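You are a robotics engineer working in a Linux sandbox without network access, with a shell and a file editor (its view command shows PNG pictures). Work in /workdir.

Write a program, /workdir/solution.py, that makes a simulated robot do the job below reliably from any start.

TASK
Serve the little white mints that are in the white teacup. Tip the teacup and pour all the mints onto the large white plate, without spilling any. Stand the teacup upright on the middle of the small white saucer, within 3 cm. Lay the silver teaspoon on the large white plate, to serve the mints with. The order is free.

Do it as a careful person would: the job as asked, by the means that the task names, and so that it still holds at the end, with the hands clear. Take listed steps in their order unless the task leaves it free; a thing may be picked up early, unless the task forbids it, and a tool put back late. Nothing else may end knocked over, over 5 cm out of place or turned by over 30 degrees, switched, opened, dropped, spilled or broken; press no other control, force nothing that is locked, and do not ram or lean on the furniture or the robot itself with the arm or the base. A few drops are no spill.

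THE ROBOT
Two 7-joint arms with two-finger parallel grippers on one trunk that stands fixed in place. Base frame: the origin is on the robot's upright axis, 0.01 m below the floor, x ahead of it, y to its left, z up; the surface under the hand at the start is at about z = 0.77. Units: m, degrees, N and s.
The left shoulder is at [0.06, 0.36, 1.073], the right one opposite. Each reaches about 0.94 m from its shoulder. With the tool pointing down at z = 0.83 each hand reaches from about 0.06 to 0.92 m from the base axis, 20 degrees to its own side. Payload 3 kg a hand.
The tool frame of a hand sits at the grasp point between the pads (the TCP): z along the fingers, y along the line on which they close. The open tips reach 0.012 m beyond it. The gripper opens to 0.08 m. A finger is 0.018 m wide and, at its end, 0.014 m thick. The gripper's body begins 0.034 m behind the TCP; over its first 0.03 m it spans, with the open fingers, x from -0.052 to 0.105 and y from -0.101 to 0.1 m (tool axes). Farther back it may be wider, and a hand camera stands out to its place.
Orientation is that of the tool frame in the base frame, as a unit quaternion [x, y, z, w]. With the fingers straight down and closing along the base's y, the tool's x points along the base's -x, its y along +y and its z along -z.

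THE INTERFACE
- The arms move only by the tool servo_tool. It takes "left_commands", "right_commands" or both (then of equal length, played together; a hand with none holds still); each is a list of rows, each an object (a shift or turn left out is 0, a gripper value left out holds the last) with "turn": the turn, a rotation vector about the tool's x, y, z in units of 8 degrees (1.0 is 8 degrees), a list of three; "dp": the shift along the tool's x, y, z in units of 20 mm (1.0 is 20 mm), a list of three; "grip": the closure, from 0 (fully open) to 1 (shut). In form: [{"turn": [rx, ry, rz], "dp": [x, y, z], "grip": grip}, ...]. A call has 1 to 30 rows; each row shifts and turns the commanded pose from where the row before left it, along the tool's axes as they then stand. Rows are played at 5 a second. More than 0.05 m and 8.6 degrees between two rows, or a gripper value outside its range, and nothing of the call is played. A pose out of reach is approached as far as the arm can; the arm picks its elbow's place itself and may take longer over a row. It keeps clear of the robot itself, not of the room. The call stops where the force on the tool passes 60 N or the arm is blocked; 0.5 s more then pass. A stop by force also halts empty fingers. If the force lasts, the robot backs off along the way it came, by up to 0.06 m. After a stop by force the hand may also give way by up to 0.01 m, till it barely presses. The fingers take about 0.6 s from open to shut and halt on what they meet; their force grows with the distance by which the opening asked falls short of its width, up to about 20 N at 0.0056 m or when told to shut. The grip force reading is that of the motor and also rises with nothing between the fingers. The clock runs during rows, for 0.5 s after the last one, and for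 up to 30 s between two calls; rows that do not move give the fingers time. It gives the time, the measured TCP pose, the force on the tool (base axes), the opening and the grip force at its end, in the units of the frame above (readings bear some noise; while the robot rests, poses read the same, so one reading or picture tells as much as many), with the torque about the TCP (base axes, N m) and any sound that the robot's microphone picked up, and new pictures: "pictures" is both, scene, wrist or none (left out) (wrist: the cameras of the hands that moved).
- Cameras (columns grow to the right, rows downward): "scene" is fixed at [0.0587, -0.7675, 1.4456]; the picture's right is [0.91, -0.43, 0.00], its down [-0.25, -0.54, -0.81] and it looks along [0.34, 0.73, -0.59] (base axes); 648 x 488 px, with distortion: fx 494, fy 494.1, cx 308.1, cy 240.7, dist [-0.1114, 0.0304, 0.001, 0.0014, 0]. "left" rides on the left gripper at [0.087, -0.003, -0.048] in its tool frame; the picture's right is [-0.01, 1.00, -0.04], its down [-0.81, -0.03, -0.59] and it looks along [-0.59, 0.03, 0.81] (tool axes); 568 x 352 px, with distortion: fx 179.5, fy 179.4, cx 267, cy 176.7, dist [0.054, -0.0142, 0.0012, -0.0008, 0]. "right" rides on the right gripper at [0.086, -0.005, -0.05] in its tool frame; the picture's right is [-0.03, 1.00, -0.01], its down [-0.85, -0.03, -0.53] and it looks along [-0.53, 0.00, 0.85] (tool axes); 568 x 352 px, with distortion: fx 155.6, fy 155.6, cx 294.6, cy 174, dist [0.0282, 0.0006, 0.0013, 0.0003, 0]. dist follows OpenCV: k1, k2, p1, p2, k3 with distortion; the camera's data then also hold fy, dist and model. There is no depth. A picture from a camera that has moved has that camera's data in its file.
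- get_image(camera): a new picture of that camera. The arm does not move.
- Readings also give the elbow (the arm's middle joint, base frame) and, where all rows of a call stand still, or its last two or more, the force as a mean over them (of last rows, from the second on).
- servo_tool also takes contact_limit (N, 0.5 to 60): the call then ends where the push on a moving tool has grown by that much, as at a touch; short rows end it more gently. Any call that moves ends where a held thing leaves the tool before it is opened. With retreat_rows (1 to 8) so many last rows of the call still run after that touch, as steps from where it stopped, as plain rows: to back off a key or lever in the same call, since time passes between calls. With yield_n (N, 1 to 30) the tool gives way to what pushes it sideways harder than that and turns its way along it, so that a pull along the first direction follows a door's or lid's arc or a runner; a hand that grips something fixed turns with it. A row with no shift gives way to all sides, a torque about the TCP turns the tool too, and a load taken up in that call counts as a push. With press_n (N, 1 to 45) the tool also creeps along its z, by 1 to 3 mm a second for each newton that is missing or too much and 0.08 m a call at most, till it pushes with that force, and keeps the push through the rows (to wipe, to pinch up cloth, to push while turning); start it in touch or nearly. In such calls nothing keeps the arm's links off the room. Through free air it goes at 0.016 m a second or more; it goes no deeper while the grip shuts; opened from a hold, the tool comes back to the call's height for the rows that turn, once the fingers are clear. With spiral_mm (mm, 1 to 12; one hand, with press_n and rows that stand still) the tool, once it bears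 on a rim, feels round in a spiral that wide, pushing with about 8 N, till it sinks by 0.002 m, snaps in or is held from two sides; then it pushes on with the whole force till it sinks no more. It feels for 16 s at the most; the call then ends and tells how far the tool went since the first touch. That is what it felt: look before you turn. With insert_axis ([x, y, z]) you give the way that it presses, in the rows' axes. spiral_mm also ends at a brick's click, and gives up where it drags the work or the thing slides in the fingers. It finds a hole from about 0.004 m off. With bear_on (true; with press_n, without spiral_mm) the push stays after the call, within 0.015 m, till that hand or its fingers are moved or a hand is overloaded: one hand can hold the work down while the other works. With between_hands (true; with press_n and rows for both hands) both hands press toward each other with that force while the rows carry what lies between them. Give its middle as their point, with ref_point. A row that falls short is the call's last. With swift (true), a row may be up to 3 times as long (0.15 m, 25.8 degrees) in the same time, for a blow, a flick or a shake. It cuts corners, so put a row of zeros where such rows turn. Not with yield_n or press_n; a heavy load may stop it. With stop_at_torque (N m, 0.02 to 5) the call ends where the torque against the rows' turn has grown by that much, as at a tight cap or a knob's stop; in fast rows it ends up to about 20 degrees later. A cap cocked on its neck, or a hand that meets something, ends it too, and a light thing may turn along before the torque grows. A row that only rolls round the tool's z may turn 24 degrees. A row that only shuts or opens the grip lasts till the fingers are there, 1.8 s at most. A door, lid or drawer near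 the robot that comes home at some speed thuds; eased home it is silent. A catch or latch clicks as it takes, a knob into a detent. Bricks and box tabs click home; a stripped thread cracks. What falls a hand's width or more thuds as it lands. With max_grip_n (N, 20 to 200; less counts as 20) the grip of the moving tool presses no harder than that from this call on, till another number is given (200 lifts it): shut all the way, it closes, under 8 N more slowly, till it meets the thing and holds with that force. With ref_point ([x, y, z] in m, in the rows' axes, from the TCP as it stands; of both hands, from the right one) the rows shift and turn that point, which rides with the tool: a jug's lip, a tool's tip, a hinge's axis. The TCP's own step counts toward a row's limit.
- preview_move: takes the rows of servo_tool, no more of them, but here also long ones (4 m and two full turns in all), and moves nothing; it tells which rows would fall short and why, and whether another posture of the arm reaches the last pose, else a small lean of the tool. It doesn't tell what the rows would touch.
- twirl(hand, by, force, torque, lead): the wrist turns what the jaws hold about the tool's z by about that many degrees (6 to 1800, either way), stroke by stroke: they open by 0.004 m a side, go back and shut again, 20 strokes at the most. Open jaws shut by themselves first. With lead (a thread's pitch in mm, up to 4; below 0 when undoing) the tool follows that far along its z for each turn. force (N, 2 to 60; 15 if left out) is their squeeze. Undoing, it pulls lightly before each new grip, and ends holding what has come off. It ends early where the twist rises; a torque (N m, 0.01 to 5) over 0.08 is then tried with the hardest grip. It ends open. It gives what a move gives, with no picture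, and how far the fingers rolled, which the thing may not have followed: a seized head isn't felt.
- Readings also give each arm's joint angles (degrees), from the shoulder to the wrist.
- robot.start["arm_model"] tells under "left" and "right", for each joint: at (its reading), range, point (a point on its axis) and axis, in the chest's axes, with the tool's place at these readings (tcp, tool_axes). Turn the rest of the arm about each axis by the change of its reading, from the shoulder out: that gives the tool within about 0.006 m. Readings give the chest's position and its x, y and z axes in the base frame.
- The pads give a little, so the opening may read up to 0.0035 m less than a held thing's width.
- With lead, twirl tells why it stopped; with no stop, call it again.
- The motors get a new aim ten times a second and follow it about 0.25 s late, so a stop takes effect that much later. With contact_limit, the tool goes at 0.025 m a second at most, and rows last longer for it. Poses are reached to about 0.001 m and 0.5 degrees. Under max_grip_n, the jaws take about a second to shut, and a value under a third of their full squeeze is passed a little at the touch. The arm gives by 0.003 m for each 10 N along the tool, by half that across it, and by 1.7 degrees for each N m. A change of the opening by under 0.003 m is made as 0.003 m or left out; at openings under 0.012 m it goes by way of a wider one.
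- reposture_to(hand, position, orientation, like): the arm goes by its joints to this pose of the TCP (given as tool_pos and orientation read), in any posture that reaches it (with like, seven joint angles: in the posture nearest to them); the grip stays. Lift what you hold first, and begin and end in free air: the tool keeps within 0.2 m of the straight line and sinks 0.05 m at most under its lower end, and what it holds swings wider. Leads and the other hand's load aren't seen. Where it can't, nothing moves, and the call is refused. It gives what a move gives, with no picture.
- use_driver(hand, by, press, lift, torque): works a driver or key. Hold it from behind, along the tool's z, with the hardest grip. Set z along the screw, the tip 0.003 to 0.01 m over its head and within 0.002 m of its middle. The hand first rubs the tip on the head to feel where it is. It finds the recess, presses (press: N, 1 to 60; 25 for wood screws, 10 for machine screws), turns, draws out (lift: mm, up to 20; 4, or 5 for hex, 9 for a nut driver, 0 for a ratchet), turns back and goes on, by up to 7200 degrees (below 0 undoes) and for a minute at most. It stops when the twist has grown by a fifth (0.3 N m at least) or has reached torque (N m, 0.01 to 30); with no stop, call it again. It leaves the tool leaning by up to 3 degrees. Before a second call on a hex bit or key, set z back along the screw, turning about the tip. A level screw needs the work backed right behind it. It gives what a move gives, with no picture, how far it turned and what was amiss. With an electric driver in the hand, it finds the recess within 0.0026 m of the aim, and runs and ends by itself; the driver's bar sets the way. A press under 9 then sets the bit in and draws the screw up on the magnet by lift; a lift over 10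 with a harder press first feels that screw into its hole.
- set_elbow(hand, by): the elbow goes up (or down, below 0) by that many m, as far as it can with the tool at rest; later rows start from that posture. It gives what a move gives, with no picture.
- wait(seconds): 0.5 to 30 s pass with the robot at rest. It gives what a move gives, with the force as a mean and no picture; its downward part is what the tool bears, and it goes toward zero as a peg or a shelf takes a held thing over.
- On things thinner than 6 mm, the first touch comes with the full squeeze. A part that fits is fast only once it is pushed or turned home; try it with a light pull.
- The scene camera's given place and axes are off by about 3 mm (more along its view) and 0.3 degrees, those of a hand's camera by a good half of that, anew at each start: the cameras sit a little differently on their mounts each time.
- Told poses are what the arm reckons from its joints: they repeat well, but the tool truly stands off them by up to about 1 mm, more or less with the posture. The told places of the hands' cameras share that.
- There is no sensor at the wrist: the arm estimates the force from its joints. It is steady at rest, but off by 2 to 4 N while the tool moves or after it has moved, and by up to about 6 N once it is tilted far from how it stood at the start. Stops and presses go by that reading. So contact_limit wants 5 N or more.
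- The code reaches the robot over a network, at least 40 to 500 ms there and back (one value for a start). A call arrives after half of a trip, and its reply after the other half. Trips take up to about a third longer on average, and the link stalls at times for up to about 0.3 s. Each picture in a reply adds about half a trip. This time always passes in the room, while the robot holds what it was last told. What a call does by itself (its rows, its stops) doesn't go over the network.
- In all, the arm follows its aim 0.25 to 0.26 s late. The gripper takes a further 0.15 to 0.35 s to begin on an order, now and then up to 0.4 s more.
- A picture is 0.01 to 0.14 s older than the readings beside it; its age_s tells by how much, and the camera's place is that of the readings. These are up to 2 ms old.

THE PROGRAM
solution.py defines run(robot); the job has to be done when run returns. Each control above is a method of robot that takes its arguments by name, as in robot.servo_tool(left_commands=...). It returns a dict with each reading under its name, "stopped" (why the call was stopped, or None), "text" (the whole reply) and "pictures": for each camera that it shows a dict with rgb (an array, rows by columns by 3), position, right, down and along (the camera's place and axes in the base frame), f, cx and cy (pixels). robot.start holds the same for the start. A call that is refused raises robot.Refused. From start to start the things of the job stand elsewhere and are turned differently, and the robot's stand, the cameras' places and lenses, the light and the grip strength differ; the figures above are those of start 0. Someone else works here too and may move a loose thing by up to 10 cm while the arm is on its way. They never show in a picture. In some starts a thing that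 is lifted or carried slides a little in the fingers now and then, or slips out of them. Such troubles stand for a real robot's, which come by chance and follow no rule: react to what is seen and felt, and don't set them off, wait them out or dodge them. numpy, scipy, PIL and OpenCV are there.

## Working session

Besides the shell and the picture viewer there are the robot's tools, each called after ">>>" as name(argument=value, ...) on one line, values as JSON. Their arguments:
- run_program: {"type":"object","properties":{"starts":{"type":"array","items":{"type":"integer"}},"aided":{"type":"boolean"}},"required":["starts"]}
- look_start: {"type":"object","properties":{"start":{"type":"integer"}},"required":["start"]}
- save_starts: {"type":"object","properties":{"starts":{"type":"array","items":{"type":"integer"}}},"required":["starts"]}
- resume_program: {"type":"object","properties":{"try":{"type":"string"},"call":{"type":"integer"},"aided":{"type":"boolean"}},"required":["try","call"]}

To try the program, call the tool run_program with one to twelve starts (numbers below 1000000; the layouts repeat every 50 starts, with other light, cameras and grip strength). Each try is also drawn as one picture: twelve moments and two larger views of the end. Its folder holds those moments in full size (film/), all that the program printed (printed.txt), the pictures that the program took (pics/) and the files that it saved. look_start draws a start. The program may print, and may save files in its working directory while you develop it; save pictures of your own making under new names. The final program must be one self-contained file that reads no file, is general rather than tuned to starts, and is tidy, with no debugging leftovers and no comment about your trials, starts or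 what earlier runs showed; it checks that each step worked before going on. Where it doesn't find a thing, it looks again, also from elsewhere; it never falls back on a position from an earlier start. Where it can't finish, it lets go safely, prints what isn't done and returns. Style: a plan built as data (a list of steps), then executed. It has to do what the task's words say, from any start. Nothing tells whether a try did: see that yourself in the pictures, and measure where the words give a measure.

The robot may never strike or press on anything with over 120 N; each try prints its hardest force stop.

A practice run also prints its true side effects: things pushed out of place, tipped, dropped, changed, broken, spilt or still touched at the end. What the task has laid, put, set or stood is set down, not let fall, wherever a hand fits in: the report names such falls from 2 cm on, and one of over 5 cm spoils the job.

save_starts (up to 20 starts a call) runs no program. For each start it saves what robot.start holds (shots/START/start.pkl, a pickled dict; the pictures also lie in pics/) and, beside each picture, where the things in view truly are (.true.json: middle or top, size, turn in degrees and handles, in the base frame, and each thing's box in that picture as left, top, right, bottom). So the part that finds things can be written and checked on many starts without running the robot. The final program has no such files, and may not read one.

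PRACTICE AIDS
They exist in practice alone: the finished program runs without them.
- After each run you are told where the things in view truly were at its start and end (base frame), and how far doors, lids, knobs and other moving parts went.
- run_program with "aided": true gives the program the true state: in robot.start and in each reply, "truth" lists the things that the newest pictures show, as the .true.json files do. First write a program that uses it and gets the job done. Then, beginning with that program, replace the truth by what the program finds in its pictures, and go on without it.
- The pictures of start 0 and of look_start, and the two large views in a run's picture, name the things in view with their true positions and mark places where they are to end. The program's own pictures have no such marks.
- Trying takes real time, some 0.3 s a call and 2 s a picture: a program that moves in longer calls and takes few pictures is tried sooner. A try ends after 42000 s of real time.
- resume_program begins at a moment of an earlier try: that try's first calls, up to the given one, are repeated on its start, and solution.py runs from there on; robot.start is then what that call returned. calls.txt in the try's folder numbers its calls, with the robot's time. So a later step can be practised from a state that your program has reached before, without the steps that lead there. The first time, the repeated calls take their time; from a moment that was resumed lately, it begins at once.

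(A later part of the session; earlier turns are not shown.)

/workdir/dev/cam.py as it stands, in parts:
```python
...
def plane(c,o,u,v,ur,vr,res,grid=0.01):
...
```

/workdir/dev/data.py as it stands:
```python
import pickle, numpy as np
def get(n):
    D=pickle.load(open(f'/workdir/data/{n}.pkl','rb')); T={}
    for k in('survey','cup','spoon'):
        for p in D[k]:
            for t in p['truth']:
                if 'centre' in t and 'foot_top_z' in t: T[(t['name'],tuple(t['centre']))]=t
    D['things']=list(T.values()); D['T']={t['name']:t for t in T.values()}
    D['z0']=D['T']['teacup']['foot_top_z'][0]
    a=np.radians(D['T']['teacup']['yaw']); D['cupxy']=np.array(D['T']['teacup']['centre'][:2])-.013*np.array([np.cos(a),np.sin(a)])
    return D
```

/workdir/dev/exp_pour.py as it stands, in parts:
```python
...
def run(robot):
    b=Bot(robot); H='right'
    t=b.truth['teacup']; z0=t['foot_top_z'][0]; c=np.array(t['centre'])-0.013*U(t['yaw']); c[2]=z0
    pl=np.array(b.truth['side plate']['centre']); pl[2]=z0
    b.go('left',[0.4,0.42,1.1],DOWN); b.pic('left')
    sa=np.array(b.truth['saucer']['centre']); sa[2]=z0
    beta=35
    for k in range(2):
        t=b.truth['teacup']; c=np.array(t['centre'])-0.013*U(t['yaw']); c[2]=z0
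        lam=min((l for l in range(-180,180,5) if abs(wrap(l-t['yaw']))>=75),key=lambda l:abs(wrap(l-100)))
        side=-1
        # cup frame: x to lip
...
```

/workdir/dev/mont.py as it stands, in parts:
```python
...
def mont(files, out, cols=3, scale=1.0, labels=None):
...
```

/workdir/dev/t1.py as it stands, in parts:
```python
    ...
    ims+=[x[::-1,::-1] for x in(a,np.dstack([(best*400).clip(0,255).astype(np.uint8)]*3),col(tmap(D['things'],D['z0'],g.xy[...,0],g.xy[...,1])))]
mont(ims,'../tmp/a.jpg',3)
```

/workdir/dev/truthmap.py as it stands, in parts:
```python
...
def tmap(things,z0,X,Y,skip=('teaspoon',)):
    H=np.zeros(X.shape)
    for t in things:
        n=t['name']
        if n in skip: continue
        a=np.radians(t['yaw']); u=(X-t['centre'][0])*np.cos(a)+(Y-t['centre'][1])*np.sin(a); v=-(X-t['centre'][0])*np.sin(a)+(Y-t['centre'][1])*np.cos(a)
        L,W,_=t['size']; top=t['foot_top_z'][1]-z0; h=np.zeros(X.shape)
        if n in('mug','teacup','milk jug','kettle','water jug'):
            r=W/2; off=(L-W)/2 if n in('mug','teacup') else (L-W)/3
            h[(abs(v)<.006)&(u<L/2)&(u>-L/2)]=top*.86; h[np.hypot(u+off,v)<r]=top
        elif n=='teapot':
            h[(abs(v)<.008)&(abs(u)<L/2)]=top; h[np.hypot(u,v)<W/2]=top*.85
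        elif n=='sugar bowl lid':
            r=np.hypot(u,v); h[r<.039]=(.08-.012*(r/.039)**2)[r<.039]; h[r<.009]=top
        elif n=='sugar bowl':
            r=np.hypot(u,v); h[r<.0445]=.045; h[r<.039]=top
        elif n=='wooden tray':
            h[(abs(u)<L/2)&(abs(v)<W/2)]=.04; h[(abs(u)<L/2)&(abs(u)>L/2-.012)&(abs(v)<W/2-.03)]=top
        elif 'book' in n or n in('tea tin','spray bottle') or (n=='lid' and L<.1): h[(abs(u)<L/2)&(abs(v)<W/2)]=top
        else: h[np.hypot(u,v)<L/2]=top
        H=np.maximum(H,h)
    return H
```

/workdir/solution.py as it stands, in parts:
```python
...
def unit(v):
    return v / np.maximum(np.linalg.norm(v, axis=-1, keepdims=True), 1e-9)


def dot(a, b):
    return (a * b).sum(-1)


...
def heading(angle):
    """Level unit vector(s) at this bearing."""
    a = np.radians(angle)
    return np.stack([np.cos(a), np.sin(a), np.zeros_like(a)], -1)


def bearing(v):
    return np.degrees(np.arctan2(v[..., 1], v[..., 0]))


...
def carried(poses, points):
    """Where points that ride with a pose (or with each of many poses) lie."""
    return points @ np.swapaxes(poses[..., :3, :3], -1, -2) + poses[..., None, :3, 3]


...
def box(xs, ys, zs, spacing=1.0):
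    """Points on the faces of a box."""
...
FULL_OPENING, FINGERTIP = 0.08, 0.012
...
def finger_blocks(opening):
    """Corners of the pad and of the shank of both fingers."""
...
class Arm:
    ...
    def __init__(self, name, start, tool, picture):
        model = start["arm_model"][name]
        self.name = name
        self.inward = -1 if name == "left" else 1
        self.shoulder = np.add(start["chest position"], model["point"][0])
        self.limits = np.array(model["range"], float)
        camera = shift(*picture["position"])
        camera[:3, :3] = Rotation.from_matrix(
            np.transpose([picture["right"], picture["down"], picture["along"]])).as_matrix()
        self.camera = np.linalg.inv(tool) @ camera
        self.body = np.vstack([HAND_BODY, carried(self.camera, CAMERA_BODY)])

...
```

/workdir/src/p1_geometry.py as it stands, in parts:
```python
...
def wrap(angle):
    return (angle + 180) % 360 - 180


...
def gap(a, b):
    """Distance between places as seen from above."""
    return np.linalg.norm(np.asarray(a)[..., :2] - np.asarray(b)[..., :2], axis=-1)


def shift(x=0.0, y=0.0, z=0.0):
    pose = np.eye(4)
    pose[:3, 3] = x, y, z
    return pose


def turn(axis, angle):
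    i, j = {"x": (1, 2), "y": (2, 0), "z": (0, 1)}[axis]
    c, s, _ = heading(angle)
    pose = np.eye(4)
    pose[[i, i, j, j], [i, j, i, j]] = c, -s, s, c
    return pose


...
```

```bash
cd /workdir; cat > src/p3_vision.py <<'E'
# ---------------------------------------------------------------- pictures

def blur(image, sigma):
    return cv2.GaussianBlur(image, (0, 0), sigma)


def doubled(angle):
    """A direction (in radians) as a vector that is the same for both of its senses."""
    return np.stack([np.cos(2 * angle), np.sin(2 * angle)], -1).astype(np.float32)


class Grid:
    """A level raster; rows run along x and columns along y."""

    def __init__(self, low, high, step=0.002):
        self.low, self.step = np.array(low[:2], float), step
        self.shape = tuple(int(n) for n in np.ceil((np.array(high[:2]) - self.low) / step))
        self.places = self.low + np.moveaxis(np.indices(self.shape), 0, -1) * step

    @classmethod
    def around(cls, place, reach, step=0.002):
        return cls(np.array(place[:2]) - reach, np.array(place[:2]) + reach, step)

    def peaks(self, score, apart, least):
        """The places and scores of the local bests, the best one first."""
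        tops = (score == ndimage.maximum_filter(score, int(2 * apart / self.step))) & (score > least)
        return [(self.places[tops][i], score[tops][i]) for i in np.argsort(-score[tops])]


class View:
    """A picture freed of its distortion, with its edges; the hand itself is masked out."""

    ZOOM = 1.5

    def __init__(self, picture, tool=None, opening=FULL_OPENING):
        self.eye = np.array(picture["position"], float)
        self.axes = np.array([picture["right"], picture["down"], picture["along"]], float)
        lens = np.array([[picture["f"], 0, picture["cx"]],
                         [0, picture.get("fy", picture["f"]), picture["cy"]], [0, 0, 1]])
        self.lens = np.diag([self.ZOOM, self.ZOOM, 1]) @ lens
        rows, columns = picture["rgb"].shape[:2]
        u, v = cv2.initUndistortRectifyMap(
            lens, np.array(picture.get("dist", [0] * 5), float), None, self.lens,
            (int(columns * self.ZOOM), int(rows * self.ZOOM)), cv2.CV_32FC1)
        self.rgb = cv2.remap(np.ascontiguousarray(picture["rgb"], np.uint8), u, v, cv2.INTER_CUBIC,
                             borderMode=cv2.BORDER_REPLICATE)
        self.valid = ((u > 1) & (v > 1) & (u < columns - 2) & (v < rows - 2)).astype(np.uint8)
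        if tool is not None:
            for block in finger_blocks(opening) + [box((-0.022, 0.022), (-0.105, 0.105), (-0.05, -0.032))]:
                outline = cv2.convexHull(self.project(carried(tool, block)).astype(np.int32))
                cv2.fillConvexPoly(self.valid, outline, 0)
        self.edges, self.level_edges = self.find_edges()

    def find_edges(self):
        """Thin edges of brightness or colour: with their directions in the picture, and with
        those they would have as level lines. A third layer says how much each pixel counts."""
        light = np.log(self.rgb + np.float32(20))
        grey = light.mean(2)
        layers = np.dstack([blur(grey, 1.0), 1.4 * blur(light[..., 0] - light[..., 2], 1.6),
                            2 * blur(light[..., 1] - grey, 1.6)])
        du, dv = cv2.Sobel(layers, cv2.CV_32F, 1, 0) / 8, cv2.Sobel(layers, cv2.CV_32F, 0, 1) / 8
        a, b = (du * du - dv * dv).sum(2), (2 * du * dv).sum(2)
        slope, angle = np.sqrt(np.hypot(a, b)), np.arctan2(b, a) / 2
        du, dv = np.cos(angle), np.sin(angle)
        v, u = np.indices(grey.shape, np.float32)
        beside = np.maximum(*(cv2.remap(slope, u + k * du, v + k * dv, cv2.INTER_LINEAR) for k in (-1, 1)))
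        grain = max(3.5 * np.median(slope), 0.008)
        strength = ((slope >= beside) * self.valid * slope**2 / (slope**2 + grain**2))[..., None]
        x, y = (u - self.lens[0, 2]) / self.lens[0, 0], (v - self.lens[1, 2]) / self.lens[1, 1]
        across = np.radians(bearing(np.dstack([du, dv, -du * x - dv * y]) @ self.axes))
        weight = self.valid * self.steepness(np.dstack([x, y, np.ones_like(x)]) @ self.axes)
        level = 2.8 * blur(strength * doubled(across), 1.2) * weight[..., None]
        return (np.dstack([2.8 * blur(strength * doubled(angle), 1.2), self.valid]).astype(np.float32),
                np.dstack([level, weight]).astype(np.float32))

    @staticmethod
    def steepness(rays):
        """Rays from above count in full, grazing ones hardly."""
        return np.clip((-unit(rays)[..., 2] - 0.5) / 0.35, 0.02, 1)

    def project(self, points):
        seen = (points - self.eye) @ (self.lens @ self.axes).T
        return np.where(seen[..., 2:] > 0.005, seen[..., :2] / np.maximum(seen[..., 2:], 0.005), -99)

    def sample(self, image, points):
        pixels = self.project(points).astype(np.float32).reshape(1, -1, 2)
        return cv2.remap(image, pixels, None, cv2.INTER_LINEAR).reshape(*points.shape[:-1], -1)

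    def onto(self, image, grid, z):
        """The image as it would lie on a level plane."""
        corner = np.r_[grid.low, z] - self.eye
        mapping = self.lens @ self.axes @ np.c_[[0, grid.step, 0], [grid.step, 0, 0], corner]
        return cv2.warpPerspective(image, mapping, grid.shape[::-1],
                                   flags=cv2.INTER_LINEAR | cv2.WARP_INVERSE_MAP)


def level_edges(views, grid, z, doubt=1.0):
    """The edges on which the views agree for a level plane. `doubt` damps what few views see."""
    total = sum(view.onto(view.level_edges, grid, z) for view in views)
    return total[..., :2] / (total[..., 2:] + doubt)


def ring(radius, z=0.0, count=72):
    """An outline is a pair: points, and points a little further along it."""
    angles = np.arange(count) * 360 / count
    return np.array([radius * heading(angles + ahead) + [0, 0, z] for ahead in (0, 0.5)])


def line(a, b, count):
    points = np.linspace(a, b, count)
    return np.array([points, points + 0.01 * np.subtract(b, a)])


def correlate(edges, grid, outline):
    """How well a level outline matches the edges, for each place of its origin."""
    half = int(np.abs(outline[0, :, :2]).max() / grid.step) + 4
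    kernel = np.zeros((2 * half + 1, 2 * half + 1, 2), np.float32)
    cells = np.round(outline[0, :, :2] / grid.step).astype(int) + half
    np.add.at(kernel, tuple(cells.T), -doubled(np.radians(bearing(outline[1] - outline[0]))) / len(cells))
    kernel = blur(kernel, 0.6)
    return sum(cv2.filter2D(edges[..., k], -1, kernel[..., k], borderType=cv2.BORDER_CONSTANT) for k in (0, 1))


def support(views, outline, from_above=True):
    """How well the views' edges bear out an outline in space: about 0 if not, up to 1."""
    agreed = counted = 0
    for view in views:
        pixels = view.project(outline)
        found = view.sample(view.edges, outline[0])
        weight = view.steepness(outline[0] - view.eye) if from_above else 1
        agreed -= np.sum(weight * dot(found[:, :2], doubled(np.radians(bearing(pixels[1] - pixels[0])))))
        counted += np.sum(weight * found[:, 2])
    return agreed / max(counted, outline.shape[1] / 2)


def refine(score, guess, steps):
    """The values near a guess with the best score, and that score."""
    guess, steps = np.array(guess, float), np.array(steps)
    best = optimize.minimize(
        lambda k: -score(*(guess + k * steps)), np.zeros(len(steps)), method="Nelder-Mead",
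        options={"initial_simplex": np.eye(len(steps) + 1)[:, 1:], "xatol": 0.05, "fatol": 1e-3})
    return guess + best.x * steps, -best.fun


E
cat > build.sh <<'E'
#!/bin/sh
# usage: ./build.sh [tail.py]
cd /workdir; cat src/p*.py > dev/sol.py; cat src/p*.py $1 > solution.py
E
chmod +x build.sh; ./build.sh; cd dev; cat >> data.py <<'E'
NEW=[50,52,53,56,58,59,61,62,63,64,68,69]
def views(D,*keys):
    import sol
    out=[]
    for k in keys:
        for p in D[k]:
            t=p['tool']
            if isinstance(t,tuple): T=np.eye(4); T[:3,:3]=t[1]; T[:3,3]=t[0]; t=T
            out.append(sol.View(p,t,p['opening']))
    return out
E
cat > t2.py <<'E'
from sol import *; from data import *; from mont import *
rs=np.arange(.004,.106,.0015); hs=np.arange(0,.15,.003); A={}
for n in NEW[:6]:
    D=get(n); V=views(D,'survey','spoon')
    for t in D['things']:
        k=t['name']
        if k not in('teacup','mug','tumbler','tea timer','sugar bowl','side plate','saucer','teapot lid'): continue
        c=np.array(t['centre'])-heading(t['yaw'])*((t['size'][0]-t['size'][1])/2 if k in('mug','teacup') else 0)
        g=Grid.around(c,.11,.0015); d=g.places-c[:2]; idx=np.round((np.linalg.norm(d,axis=-1)-.004)/.0015).astype(int).clip(0,len(rs)); db=doubled(np.radians(bearing(d)))
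        M=[(np.bincount(idx.ravel(),dot(level_edges(V,g,D['z0']+h),db).ravel())/np.bincount(idx.ravel()))[:len(rs)] for h in hs]
        A.setdefault(k,[]).append(M)
ims=[]
for k,M in A.items():
    M=np.mean(M,0); pk=(M==ndimage.maximum_filter(M,(5,3)))&(M>.1)
    print(k,[(round(rs[j]*1000,1).item(),round(hs[i]*1000),round(M[i,j].item(),2)) for i,j in zip(*np.nonzero(pk))])
    ims.append(cv2.resize((M[::-1]*700).clip(0,255).astype(np.uint8),None,fx=3,fy=6,interpolation=cv2.INTER_NEAREST)[...,None].repeat(3,2))
mont(ims,'../tmp/a.jpg',4,labels=list(A))
E
python3 t2.py
```

```text
teacup [(41.5, 33, 0.27), (41.5, 63, 0.55)]
side plate [(100.0, 18, 0.45)]
mug [(37.0, 0, 0.24), (37.0, 93, 0.49)]
saucer [(31.0, 3, 0.29), (74.5, 18, 0.55)]
tumbler [(35.5, 3, 0.27), (38.5, 90, 0.67)]
tea timer [(28.0, 6, 0.31), (17.5, 21, 0.26), (26.5, 114, 0.26)]
sugar bowl [(46.0, 30, 0.3), (38.5, 66, 0.34), (8.5, 87, 0.2)]
teapot lid [(56.5, 12, 0.11), (64.0, 27, 0.12), (71.5, 48, 0.14), (71.5, 57, 0.14), (61.0, 99, 0.11), (43.0, 114, 0.15), (10.0, 141, 0.1)]
```

View /workdir/tmp/a.jpg

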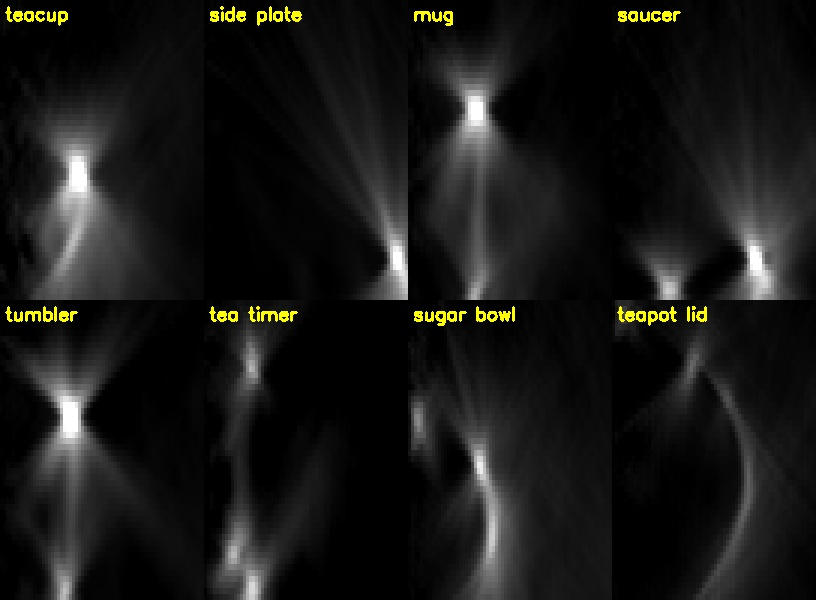

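```bash
cd /workdir; cat > src/p4_things.py <<'E'
# ---------------------------------------------------------------- the things on the table

TABLE = Grid((0.16, -0.74), (1.08, 0.62))
TABLE_HEIGHTS = np.arange(0.735, 0.795, 0.003)

# Round things: the circles (radius, height) by which each is known, and its solid shape.
ROUND_THINGS = {
    "plate": ([(0.1, 0.019)], [(0.1, 0.02)]),
    "saucer": ([(0.0745, 0.019)], [(0.075, 0.02)]),
    "cup": ([(0.0415, 0.062), (0.0415, 0.062), (0.0415, 0.033)], [(0.043, 0.062)]),
    "mug": ([(0.037, 0.093), (0.037, 0.093), (0.037, 0.002)], [(0.04, 0.096)]),
    "tumbler": ([(0.0385, 0.09), (0.0385, 0.09), (0.0355, 0.002)], [(0.04, 0.094)]),
    "timer": ([(0.028, 0.006), (0.0175, 0.021), (0.0265, 0.116)], [(0.029, 0.13)]),
    "sugar bowl": ([(0.046, 0.03), (0.0385, 0.066), (0.0085, 0.087)],
                   [(0.045, 0.052), (0.04, 0.07), (0.028, 0.08), (0.01, 0.095)]),
    "teapot": ([(0.0715, 0.052), (0.061, 0.099), (0.043, 0.114)],
               [(0.071, 0.085), (0.06, 0.11), (0.044, 0.13), (0.012, 0.15)]),
}
CUP_PROFILE = [(0.021, 0.0), (0.031, 0.012), (0.037, 0.022), (0.0405, 0.034), (0.043, 0.062)]
CUP_RADIUS, CUP_HEIGHT = CUP_PROFILE[-1]
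CUP_HANDLE = np.array([(0.047, 0, 0.054), (0.056, 0, 0.054), (0.065, 0, 0.045), (0.065, 0, 0.032),
                       (0.053, 0, 0.023)])
PLATE_FLOOR, DISH_RIM = 0.007, 0.02

# The spoon lies along x with its bowl ahead. Stem: (x, half width, height).
SPOON_STEM = np.array([(-0.069, 0.0035, 0.003), (-0.04, 0.004, 0.005), (0.018, 0.0022, 0.013)])
SPOON_BOWL = ring(1.0, count=40) * [0.023, 0.0145, 0] + [0.046, 0, 0.012]
SPOON_SIDES = np.hstack([line(a * [1, side, 1], b * [1, side, 1], int((b - a)[0] / 0.003))
                         for a, b in zip(SPOON_STEM, SPOON_STEM[1:]) for side in (1, -1)])


class Scan:
    """What a set of views shows on one part of the table."""

    def __init__(self, views, grid, table, doubt=1.0):
        self.views, self.grid, self.table, self.doubt = views, grid, table, doubt
        self.layers = {}

    def edges(self, height):
        if height not in self.layers:
            self.layers[height] = level_edges(self.views, self.grid, self.table + height, self.doubt)
        return self.layers[height]

    def match(self, kind, size=1.0):
        return np.mean([correlate(self.edges(z), self.grid, ring(radius * size, count=200))
                        for radius, z in ROUND_THINGS[kind][0]], 0)

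    def round_things(self):
        """(kind, place, size, score) of the round things, the clearest first."""
        guesses = []
        for kind, size in itertools.product(ROUND_THINGS, (1.0, 0.975, 1.025, 0.95, 1.05)):
            score = self.match(kind, size) * (1 - 3 * abs(size - 1))
            least = 0.1 if kind == "teapot" else 0.14
            guesses += [(kind, place, size, value) for place, value in self.grid.peaks(score, 0.03, least)]
        found = []
        for kind, place, size, score in sorted(guesses, key=lambda guess: -guess[3]):
            if all(gap(place, other[1]) > 0.85 * (radius_of(kind) + radius_of(other[0]))
                   or "cup" in (kind, other[0]) and {kind, other[0]} & {"plate", "saucer"} for other in found):
                found.append((kind, place, size, score))
        return found

    def spoon(self):
        """The pose of the likeliest spoon, and its score."""
        edges = self.edges(0.008)
        busy = blur(np.linalg.norm(edges, axis=-1), 2)
        beyond = np.hstack([line((-0.11, side, 0), (-0.08, side, 0), 12) for side in (0.0035, -0.0035)])
        yaws, scores = np.arange(0, 360, 4), []
        for yaw in yaws:
            stem, bowl, tail = (np.maximum(correlate(edges, self.grid, carried(turn("z", yaw), outline)), 0)
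                                for outline in (SPOON_SIDES, SPOON_BOWL, beyond))
            flanks = sum(np.roll(busy, -np.round(point[:2] / self.grid.step).astype(int), (0, 1))
                         for point in carried(turn("z", yaw), box((-0.05, -0.01), (-0.017, 0.017), (0, 0))))
            scores.append(np.sqrt(stem * bowl) - tail / 4 - flanks / 8)
        fits = []
        for place, _ in self.grid.peaks(np.max(scores, 0), 0.02, 0.02)[:3]:
            row, column = np.round((place - self.grid.low) / self.grid.step).astype(int)
            by_yaw = [score[row, column] for score in scores]
            fits.append((shift(*place, self.table) @ turn("z", yaws[np.argmax(by_yaw)]), max(by_yaw)))
        return fits

    def heights(self, views):
        """The top of whatever stands on each place, where at least three of these views put
        one of their edges there."""
        levels = np.arange(0, 0.16, 0.004)
        volume = np.array([blur(level_edges(self.views, self.grid, self.table + z, 2.0), 0.7) for z in levels])
        votes = np.zeros(volume.shape[:3], np.uint8)
        for view in views:
            v, u = np.nonzero(np.linalg.norm(view.level_edges[..., :2], axis=-1) > 0.3)
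            rays = np.c_[u, v, np.ones(len(u))] @ np.linalg.inv(view.lens @ view.axes).T
            places = view.eye[:2] + (rays[:, :2] / rays[:, 2:])[:, None] * (self.table + levels - view.eye[2])[:, None]
            cells = np.round((places - self.grid.low) / self.grid.step).astype(int)
            inside = ((cells >= 0) & (cells < self.grid.shape)).all((1, 2))
            cells, own = cells[inside], unit(view.level_edges[v[inside], u[inside], :2])
            score = dot(volume[np.arange(len(levels)), cells[..., 0], cells[..., 1]], own[:, None])
            best = score.argmax(1)
            rival = np.where(abs(np.arange(len(levels)) - best[:, None]) > 3, score, 0).max(1)
            sure = np.nonzero(score.max(1) > np.maximum(0.16, 1.25 * rival))[0]
            hits = np.zeros_like(votes)
            hits[(best[sure], *cells[sure, best[sure]].T)] = 1
            votes += ndimage.maximum_filter(hits, (2, 2, 2))
        return ((votes >= 3) * levels[:, None, None].astype(np.float32)).max(0)


def radius_of(kind):
    return ROUND_THINGS[kind][1][0][0]


def fit_rim(views, kind, place, table, size=1.0):
    """The middle of a round thing's foot, its size against the catalogue's, and the score."""
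    radius, height = ROUND_THINGS[kind][0][0]
    widths = (-0.0014, 0.0014) if kind == "cup" else (0,)

    def score(x, y, z, r):
        return support(views, np.hstack([ring(r + width, height, 48) for width in widths]) + [x, y, z])

    (x, y, z, r), value = refine(score, (*place[:2], table, radius * size), (0.0015, 0.0015, 0.002, 0.001))
    return np.array([x, y, z]), r / radius, value


def fit_spoon(views, pose):
    """The spoon's pose, refined, and the score."""
    def placed(x, y, yaw):
        return pose @ shift(x, y) @ turn("z", yaw)

    outline = np.hstack([SPOON_SIDES, SPOON_BOWL])
    best, score = refine(lambda *values: support(views, carried(placed(*values), outline)),
                         (0, 0, 0), (0.002, 0.0015, 2))
    return placed(*best), score


def handle_bearing(views, foot):
    """Which way the cup's handle points."""
    sides = np.hstack([line(a + [0, side, 0], b + [0, side, 0], 5)
                       for a, b in zip(CUP_HANDLE, CUP_HANDLE[1:]) for side in (0.005, -0.005)])
    bearings = np.arange(-180, 180, 2)
    scores = [support(views, carried(shift(*foot) @ turn("z", b), sides)) for b in bearings]
    return bearings[np.argmax(scores)], np.array(scores)


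E
./build.sh; cd dev; cat > t3.py <<'E'
from sol import *; from data import *; from mont import *; from truthmap import *
import sys,time
np.set_printoptions(suppress=True,linewidth=200,legacy='1.25')
ims=[]
for n in ([int(a) for a in sys.argv[1:]] or NEW):
    t0=time.time(); D=get(n); V=views(D,'survey'); T=D['T']; z0=D['z0']
    S=Scan(V,TABLE,z0); F=S.round_things(); out=[]
    tr=[(t['name'],np.array(t['centre'])-heading(t['yaw'])*((t['size'][0]-t['size'][1])/2 if t['name'] in('mug','teacup') else 0)) for t in D['things']]
    for k,p,sz,sc in F:
        nm,c=min(tr,key=lambda t:gap(t[1],p)); e=gap(c,p)*1000
        out.append('%s%s %.2f/%d'%(k[:3],'' if k in nm else '='+nm,sc,e))
    print(n,' '.join(out))
    o=[]
    for k,c in(('plate',T['side plate']['centre'][:2]),('saucer',T['saucer']['centre'][:2]),('cup',D['cupxy'])):
        f=[f for f in F if f[0]==k][0]; p,sz,sc=fit_rim(V,k,f[1],z0,f[2]); o+=[k,((p-[*c,z0])*1000).round(1),round(sz,3)]
    b,sc=handle_bearing(V,p); far=abs(wrap(np.arange(-180,180,2)-b))>25
    sp=S.spoon(); P,s2=fit_spoon(V,sp[0][0])
    print('   ',*o,'handle',wrap(b-T['teacup']['yaw']),sc.max().round(2),sc[far].max().round(2),'spoon',((P[:2,3]-T['teaspoon']['centre'][:2])*1000).round(1),wrap(bearing(P[:,0])-T['teaspoon']['yaw']).round(),[s.round(2) for _,s in sp],s2.round(2),round(time.time()-t0))
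    if len(ims)<6:
        V+=views(D,'spoon'); H=Scan(V,TABLE,z0).heights(V); Ht=tmap(D['things'],z0,TABLE.places[...,0],TABLE.places[...,1])
        col=lambda H:cv2.applyColorMap((H/.15*255).clip(0,255).astype(np.uint8),cv2.COLORMAP_TURBO)
        ims.append(np.where(H[...,None]>0.006,col(H),col(Ht)//3)[::-1,::-1][:400,:640])
mont(ims,'../tmp/a.jpg',3,.9)
E
python3 t3.py
```

```text
50 tum 0.58/2 sau 0.52/0 pla 0.51/2 mug 0.50/1 cup 0.49/1 mug 0.47/2 tim 0.31/0 sug 0.30/2 tea 0.19/1 sau=kettle base 0.17/15 mug=milk jug 0.16/23
    plate [-1.5 -0.8 -0.3] 1.002 saucer [-0.2 -1.  -1. ] 1.004 cup [-1.8 -0.9 -1.7] 1.022 handle -1.0 0.26 -0.04 spoon [-0.9  0.6] 1.0 [0.37, 0.15, 0.14] 0.48 14
52 tum 0.53/0 sau 0.53/1 pla 0.48/2 mug 0.47/0 cup 0.46/0 mug 0.46/1 sug 0.26/2 tim 0.23/1 mug=milk jug 0.17/23 sau=kettle 0.17/36 pla=poetry book 0.14/26 tea 0.12/1
    plate [ 1.4 -2.4 -0.1] 1.003 saucer [ 1.3 -0.8 -0.5] 1.005 cup [-0.9  0.5  0.4] 1.023 handle 2.0 0.34 -0.05 spoon [-0.2  1.3] 1.0 [0.31, 0.15, 0.13] 0.49 13
53 sau 0.48/1 tum 0.45/1 pla 0.43/4 mug 0.40/2 mug 0.39/3 cup 0.36/0 sug 0.22/2 tim 0.18/2 sau=kettle base 0.17/12 mug=milk jug 0.16/22 pla=poetry book 0.14/18 sau 0.14/389
    plate [ 0.6 -2.8  2.9] 1.001 saucer [-0.1 -0.1 -0.6] 1.013 cup [-0.4 -1.2  1.8] 1.025 handle 2.0 0.26 -0.04 spoon [-0.3  0.7] -0.0 [0.27, 0.18, 0.13] 0.47 13
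56 tum 0.46/0 pla 0.45/2 sau 0.43/1 cup 0.39/1 mug 0.38/1 mug 0.36/2 tim 0.28/2 sug 0.24/2 mug=milk jug 0.16/24 sau=kettle 0.15/38 tea 0.15/1
    plate [ 2.5  0.2 -1.1] 1.0 saucer [-1.8  1.3  1.9] 1.002 cup [ 1.8  0.  -2.3] 1.02 handle 1.0 0.21 -0.01 spoon [-3.4  1.6] -0.0 [0.32, 0.13, 0.13] 0.46 12
58 sau 0.50/1 tum 0.48/1 pla 0.48/3 cup 0.43/1 mug 0.37/1 mug 0.32/2 sug 0.27/3 tim 0.27/3 mug=milk jug 0.16/21 pla=poetry book 0.16/25 tea 0.13/2
    plate [ 0.2 -1.9  2.3] 0.998 saucer [-1.6 -1.   1.7] 1.005 cup [0.2 0.3 0.9] 1.028 handle 2.0 0.22 -0.03 spoon [1.3 2.5] 0.0 [0.32, 0.14, 0.14] 0.43 12
59 sau 0.62/1 pla 0.51/1 cup 0.46/1 tum 0.43/1 tum=mug 0.38/1 tum=mug 0.37/2 tim 0.32/1 sug 0.31/2 pla=poetry book 0.19/25 sau=kettle 0.16/28 mug=milk jug 0.16/22 tea 0.16/3
    plate [-0.5 -0.1 -2.7] 0.996 saucer [ 0.1 -0.1 -1. ] 1.008 cup [ 0.1  1.4 -2.8] 1.013 handle 2.0 0.26 -0.05 spoon [0.2 1.1] 1.0 [0.31, 0.14, 0.13] 0.44 12
61 tum 0.48/0 sau 0.46/1 pla 0.46/3 mug 0.44/3 mug 0.41/0 cup 0.39/1 sug 0.21/2 tim 0.20/3 sau=kettle base 0.17/12 sau 0.16/160 mug=milk jug 0.16/25 tea 0.10/2
    plate [-0.8 -2.9 -0.5] 0.998 saucer [-0.9 -0.6  3.2] 1.004 cup [ 0.4 -1.2 -1.2] 1.029 handle -1.0 0.15 -0.03 spoon [0.3 1.6] -0.0 [0.34, 0.17, 0.15] 0.52 12
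62 tum 0.47/3 sau 0.47/4 pla 0.43/5 cup 0.38/3 mug 0.38/2 mug 0.37/2 tim 0.24/3 sug 0.24/3 mug=milk jug 0.15/22 tea 0.15/2 pla=poetry book 0.15/46
    plate [ 0.1 -5.8 -2. ] 1.002 saucer [-2.2 -4.8 -2.2] 1.01 cup [ 0.5 -1.9 -1.8] 1.026 handle -2.0 0.16 -0.05 spoon [-1.9 -4.3] -1.0 [0.3, 0.12, 0.12] 0.42 12
63 sau 0.56/0 tum 0.53/1 pla 0.51/2 cup 0.49/1 mug 0.43/1 mug 0.36/0 tim 0.31/2 sug 0.25/0 tea 0.17/2 mug=milk jug 0.15/21
    plate [-0.7 -2.6  0.8] 0.997 saucer [ 0.8 -1.   1.6] 1.005 cup [-0.3 -0.8 -0.3] 1.021 handle 1.0 0.2 -0.06 spoon [-0.2 -0.1] -0.0 [0.37, 0.14, 0.13] 0.6 12
64 tum 0.55/1 sau 0.51/0 pla 0.47/1 mug 0.40/1 cup 0.40/2 mug 0.39/2 tim 0.34/2 sug 0.33/2 tea 0.13/4
    plate [ 1.  -2.1 -3.7] 1.003 saucer [-0.7 -0.  -1.5] 1.006 cup [ 2.8  1.3 -4.2] 1.023 handle 1.0 0.2 -0.06 spoon [-0.1 -0. ] -3.0 [0.32, 0.16, 0.14] 0.4 12
68 sau 0.46/2 pla 0.40/2 tum 0.36/1 cup 0.35/3 mug 0.32/1 mug 0.28/1 sug 0.24/1 tim 0.17/1 tea 0.14/1
    plate [-1.1 -2.2  2.7] 0.997 saucer [ 0.9  2.6 -3.3] 1.018 cup [-0.3  2.9 -1.2] 1.039 handle 1.0 0.27 -0.04 spoon [ 0.  -0.1] 1.0 [0.26, 0.12, 0.11] 0.35 12
69 tum 0.48/2 pla 0.48/0 sau 0.45/2 mug 0.44/2 cup 0.38/1 mug 0.37/3 tim 0.30/1 sug 0.26/1 pla=poetry book 0.15/32 mug=milk jug 0.15/23 sau=kettle 0.15/32 tea 0.13/3
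    plate [-0.6  0.6  1.8] 0.999 saucer [-2.  -0.4  1.8] 1.003 cup [ 1.1 -0.6  3.5] 1.029 handle 1.0 0.26 -0.06 spoon [-1.   2.6] -1.0 [0.33, 0.12, 0.11] 0.42 11
```

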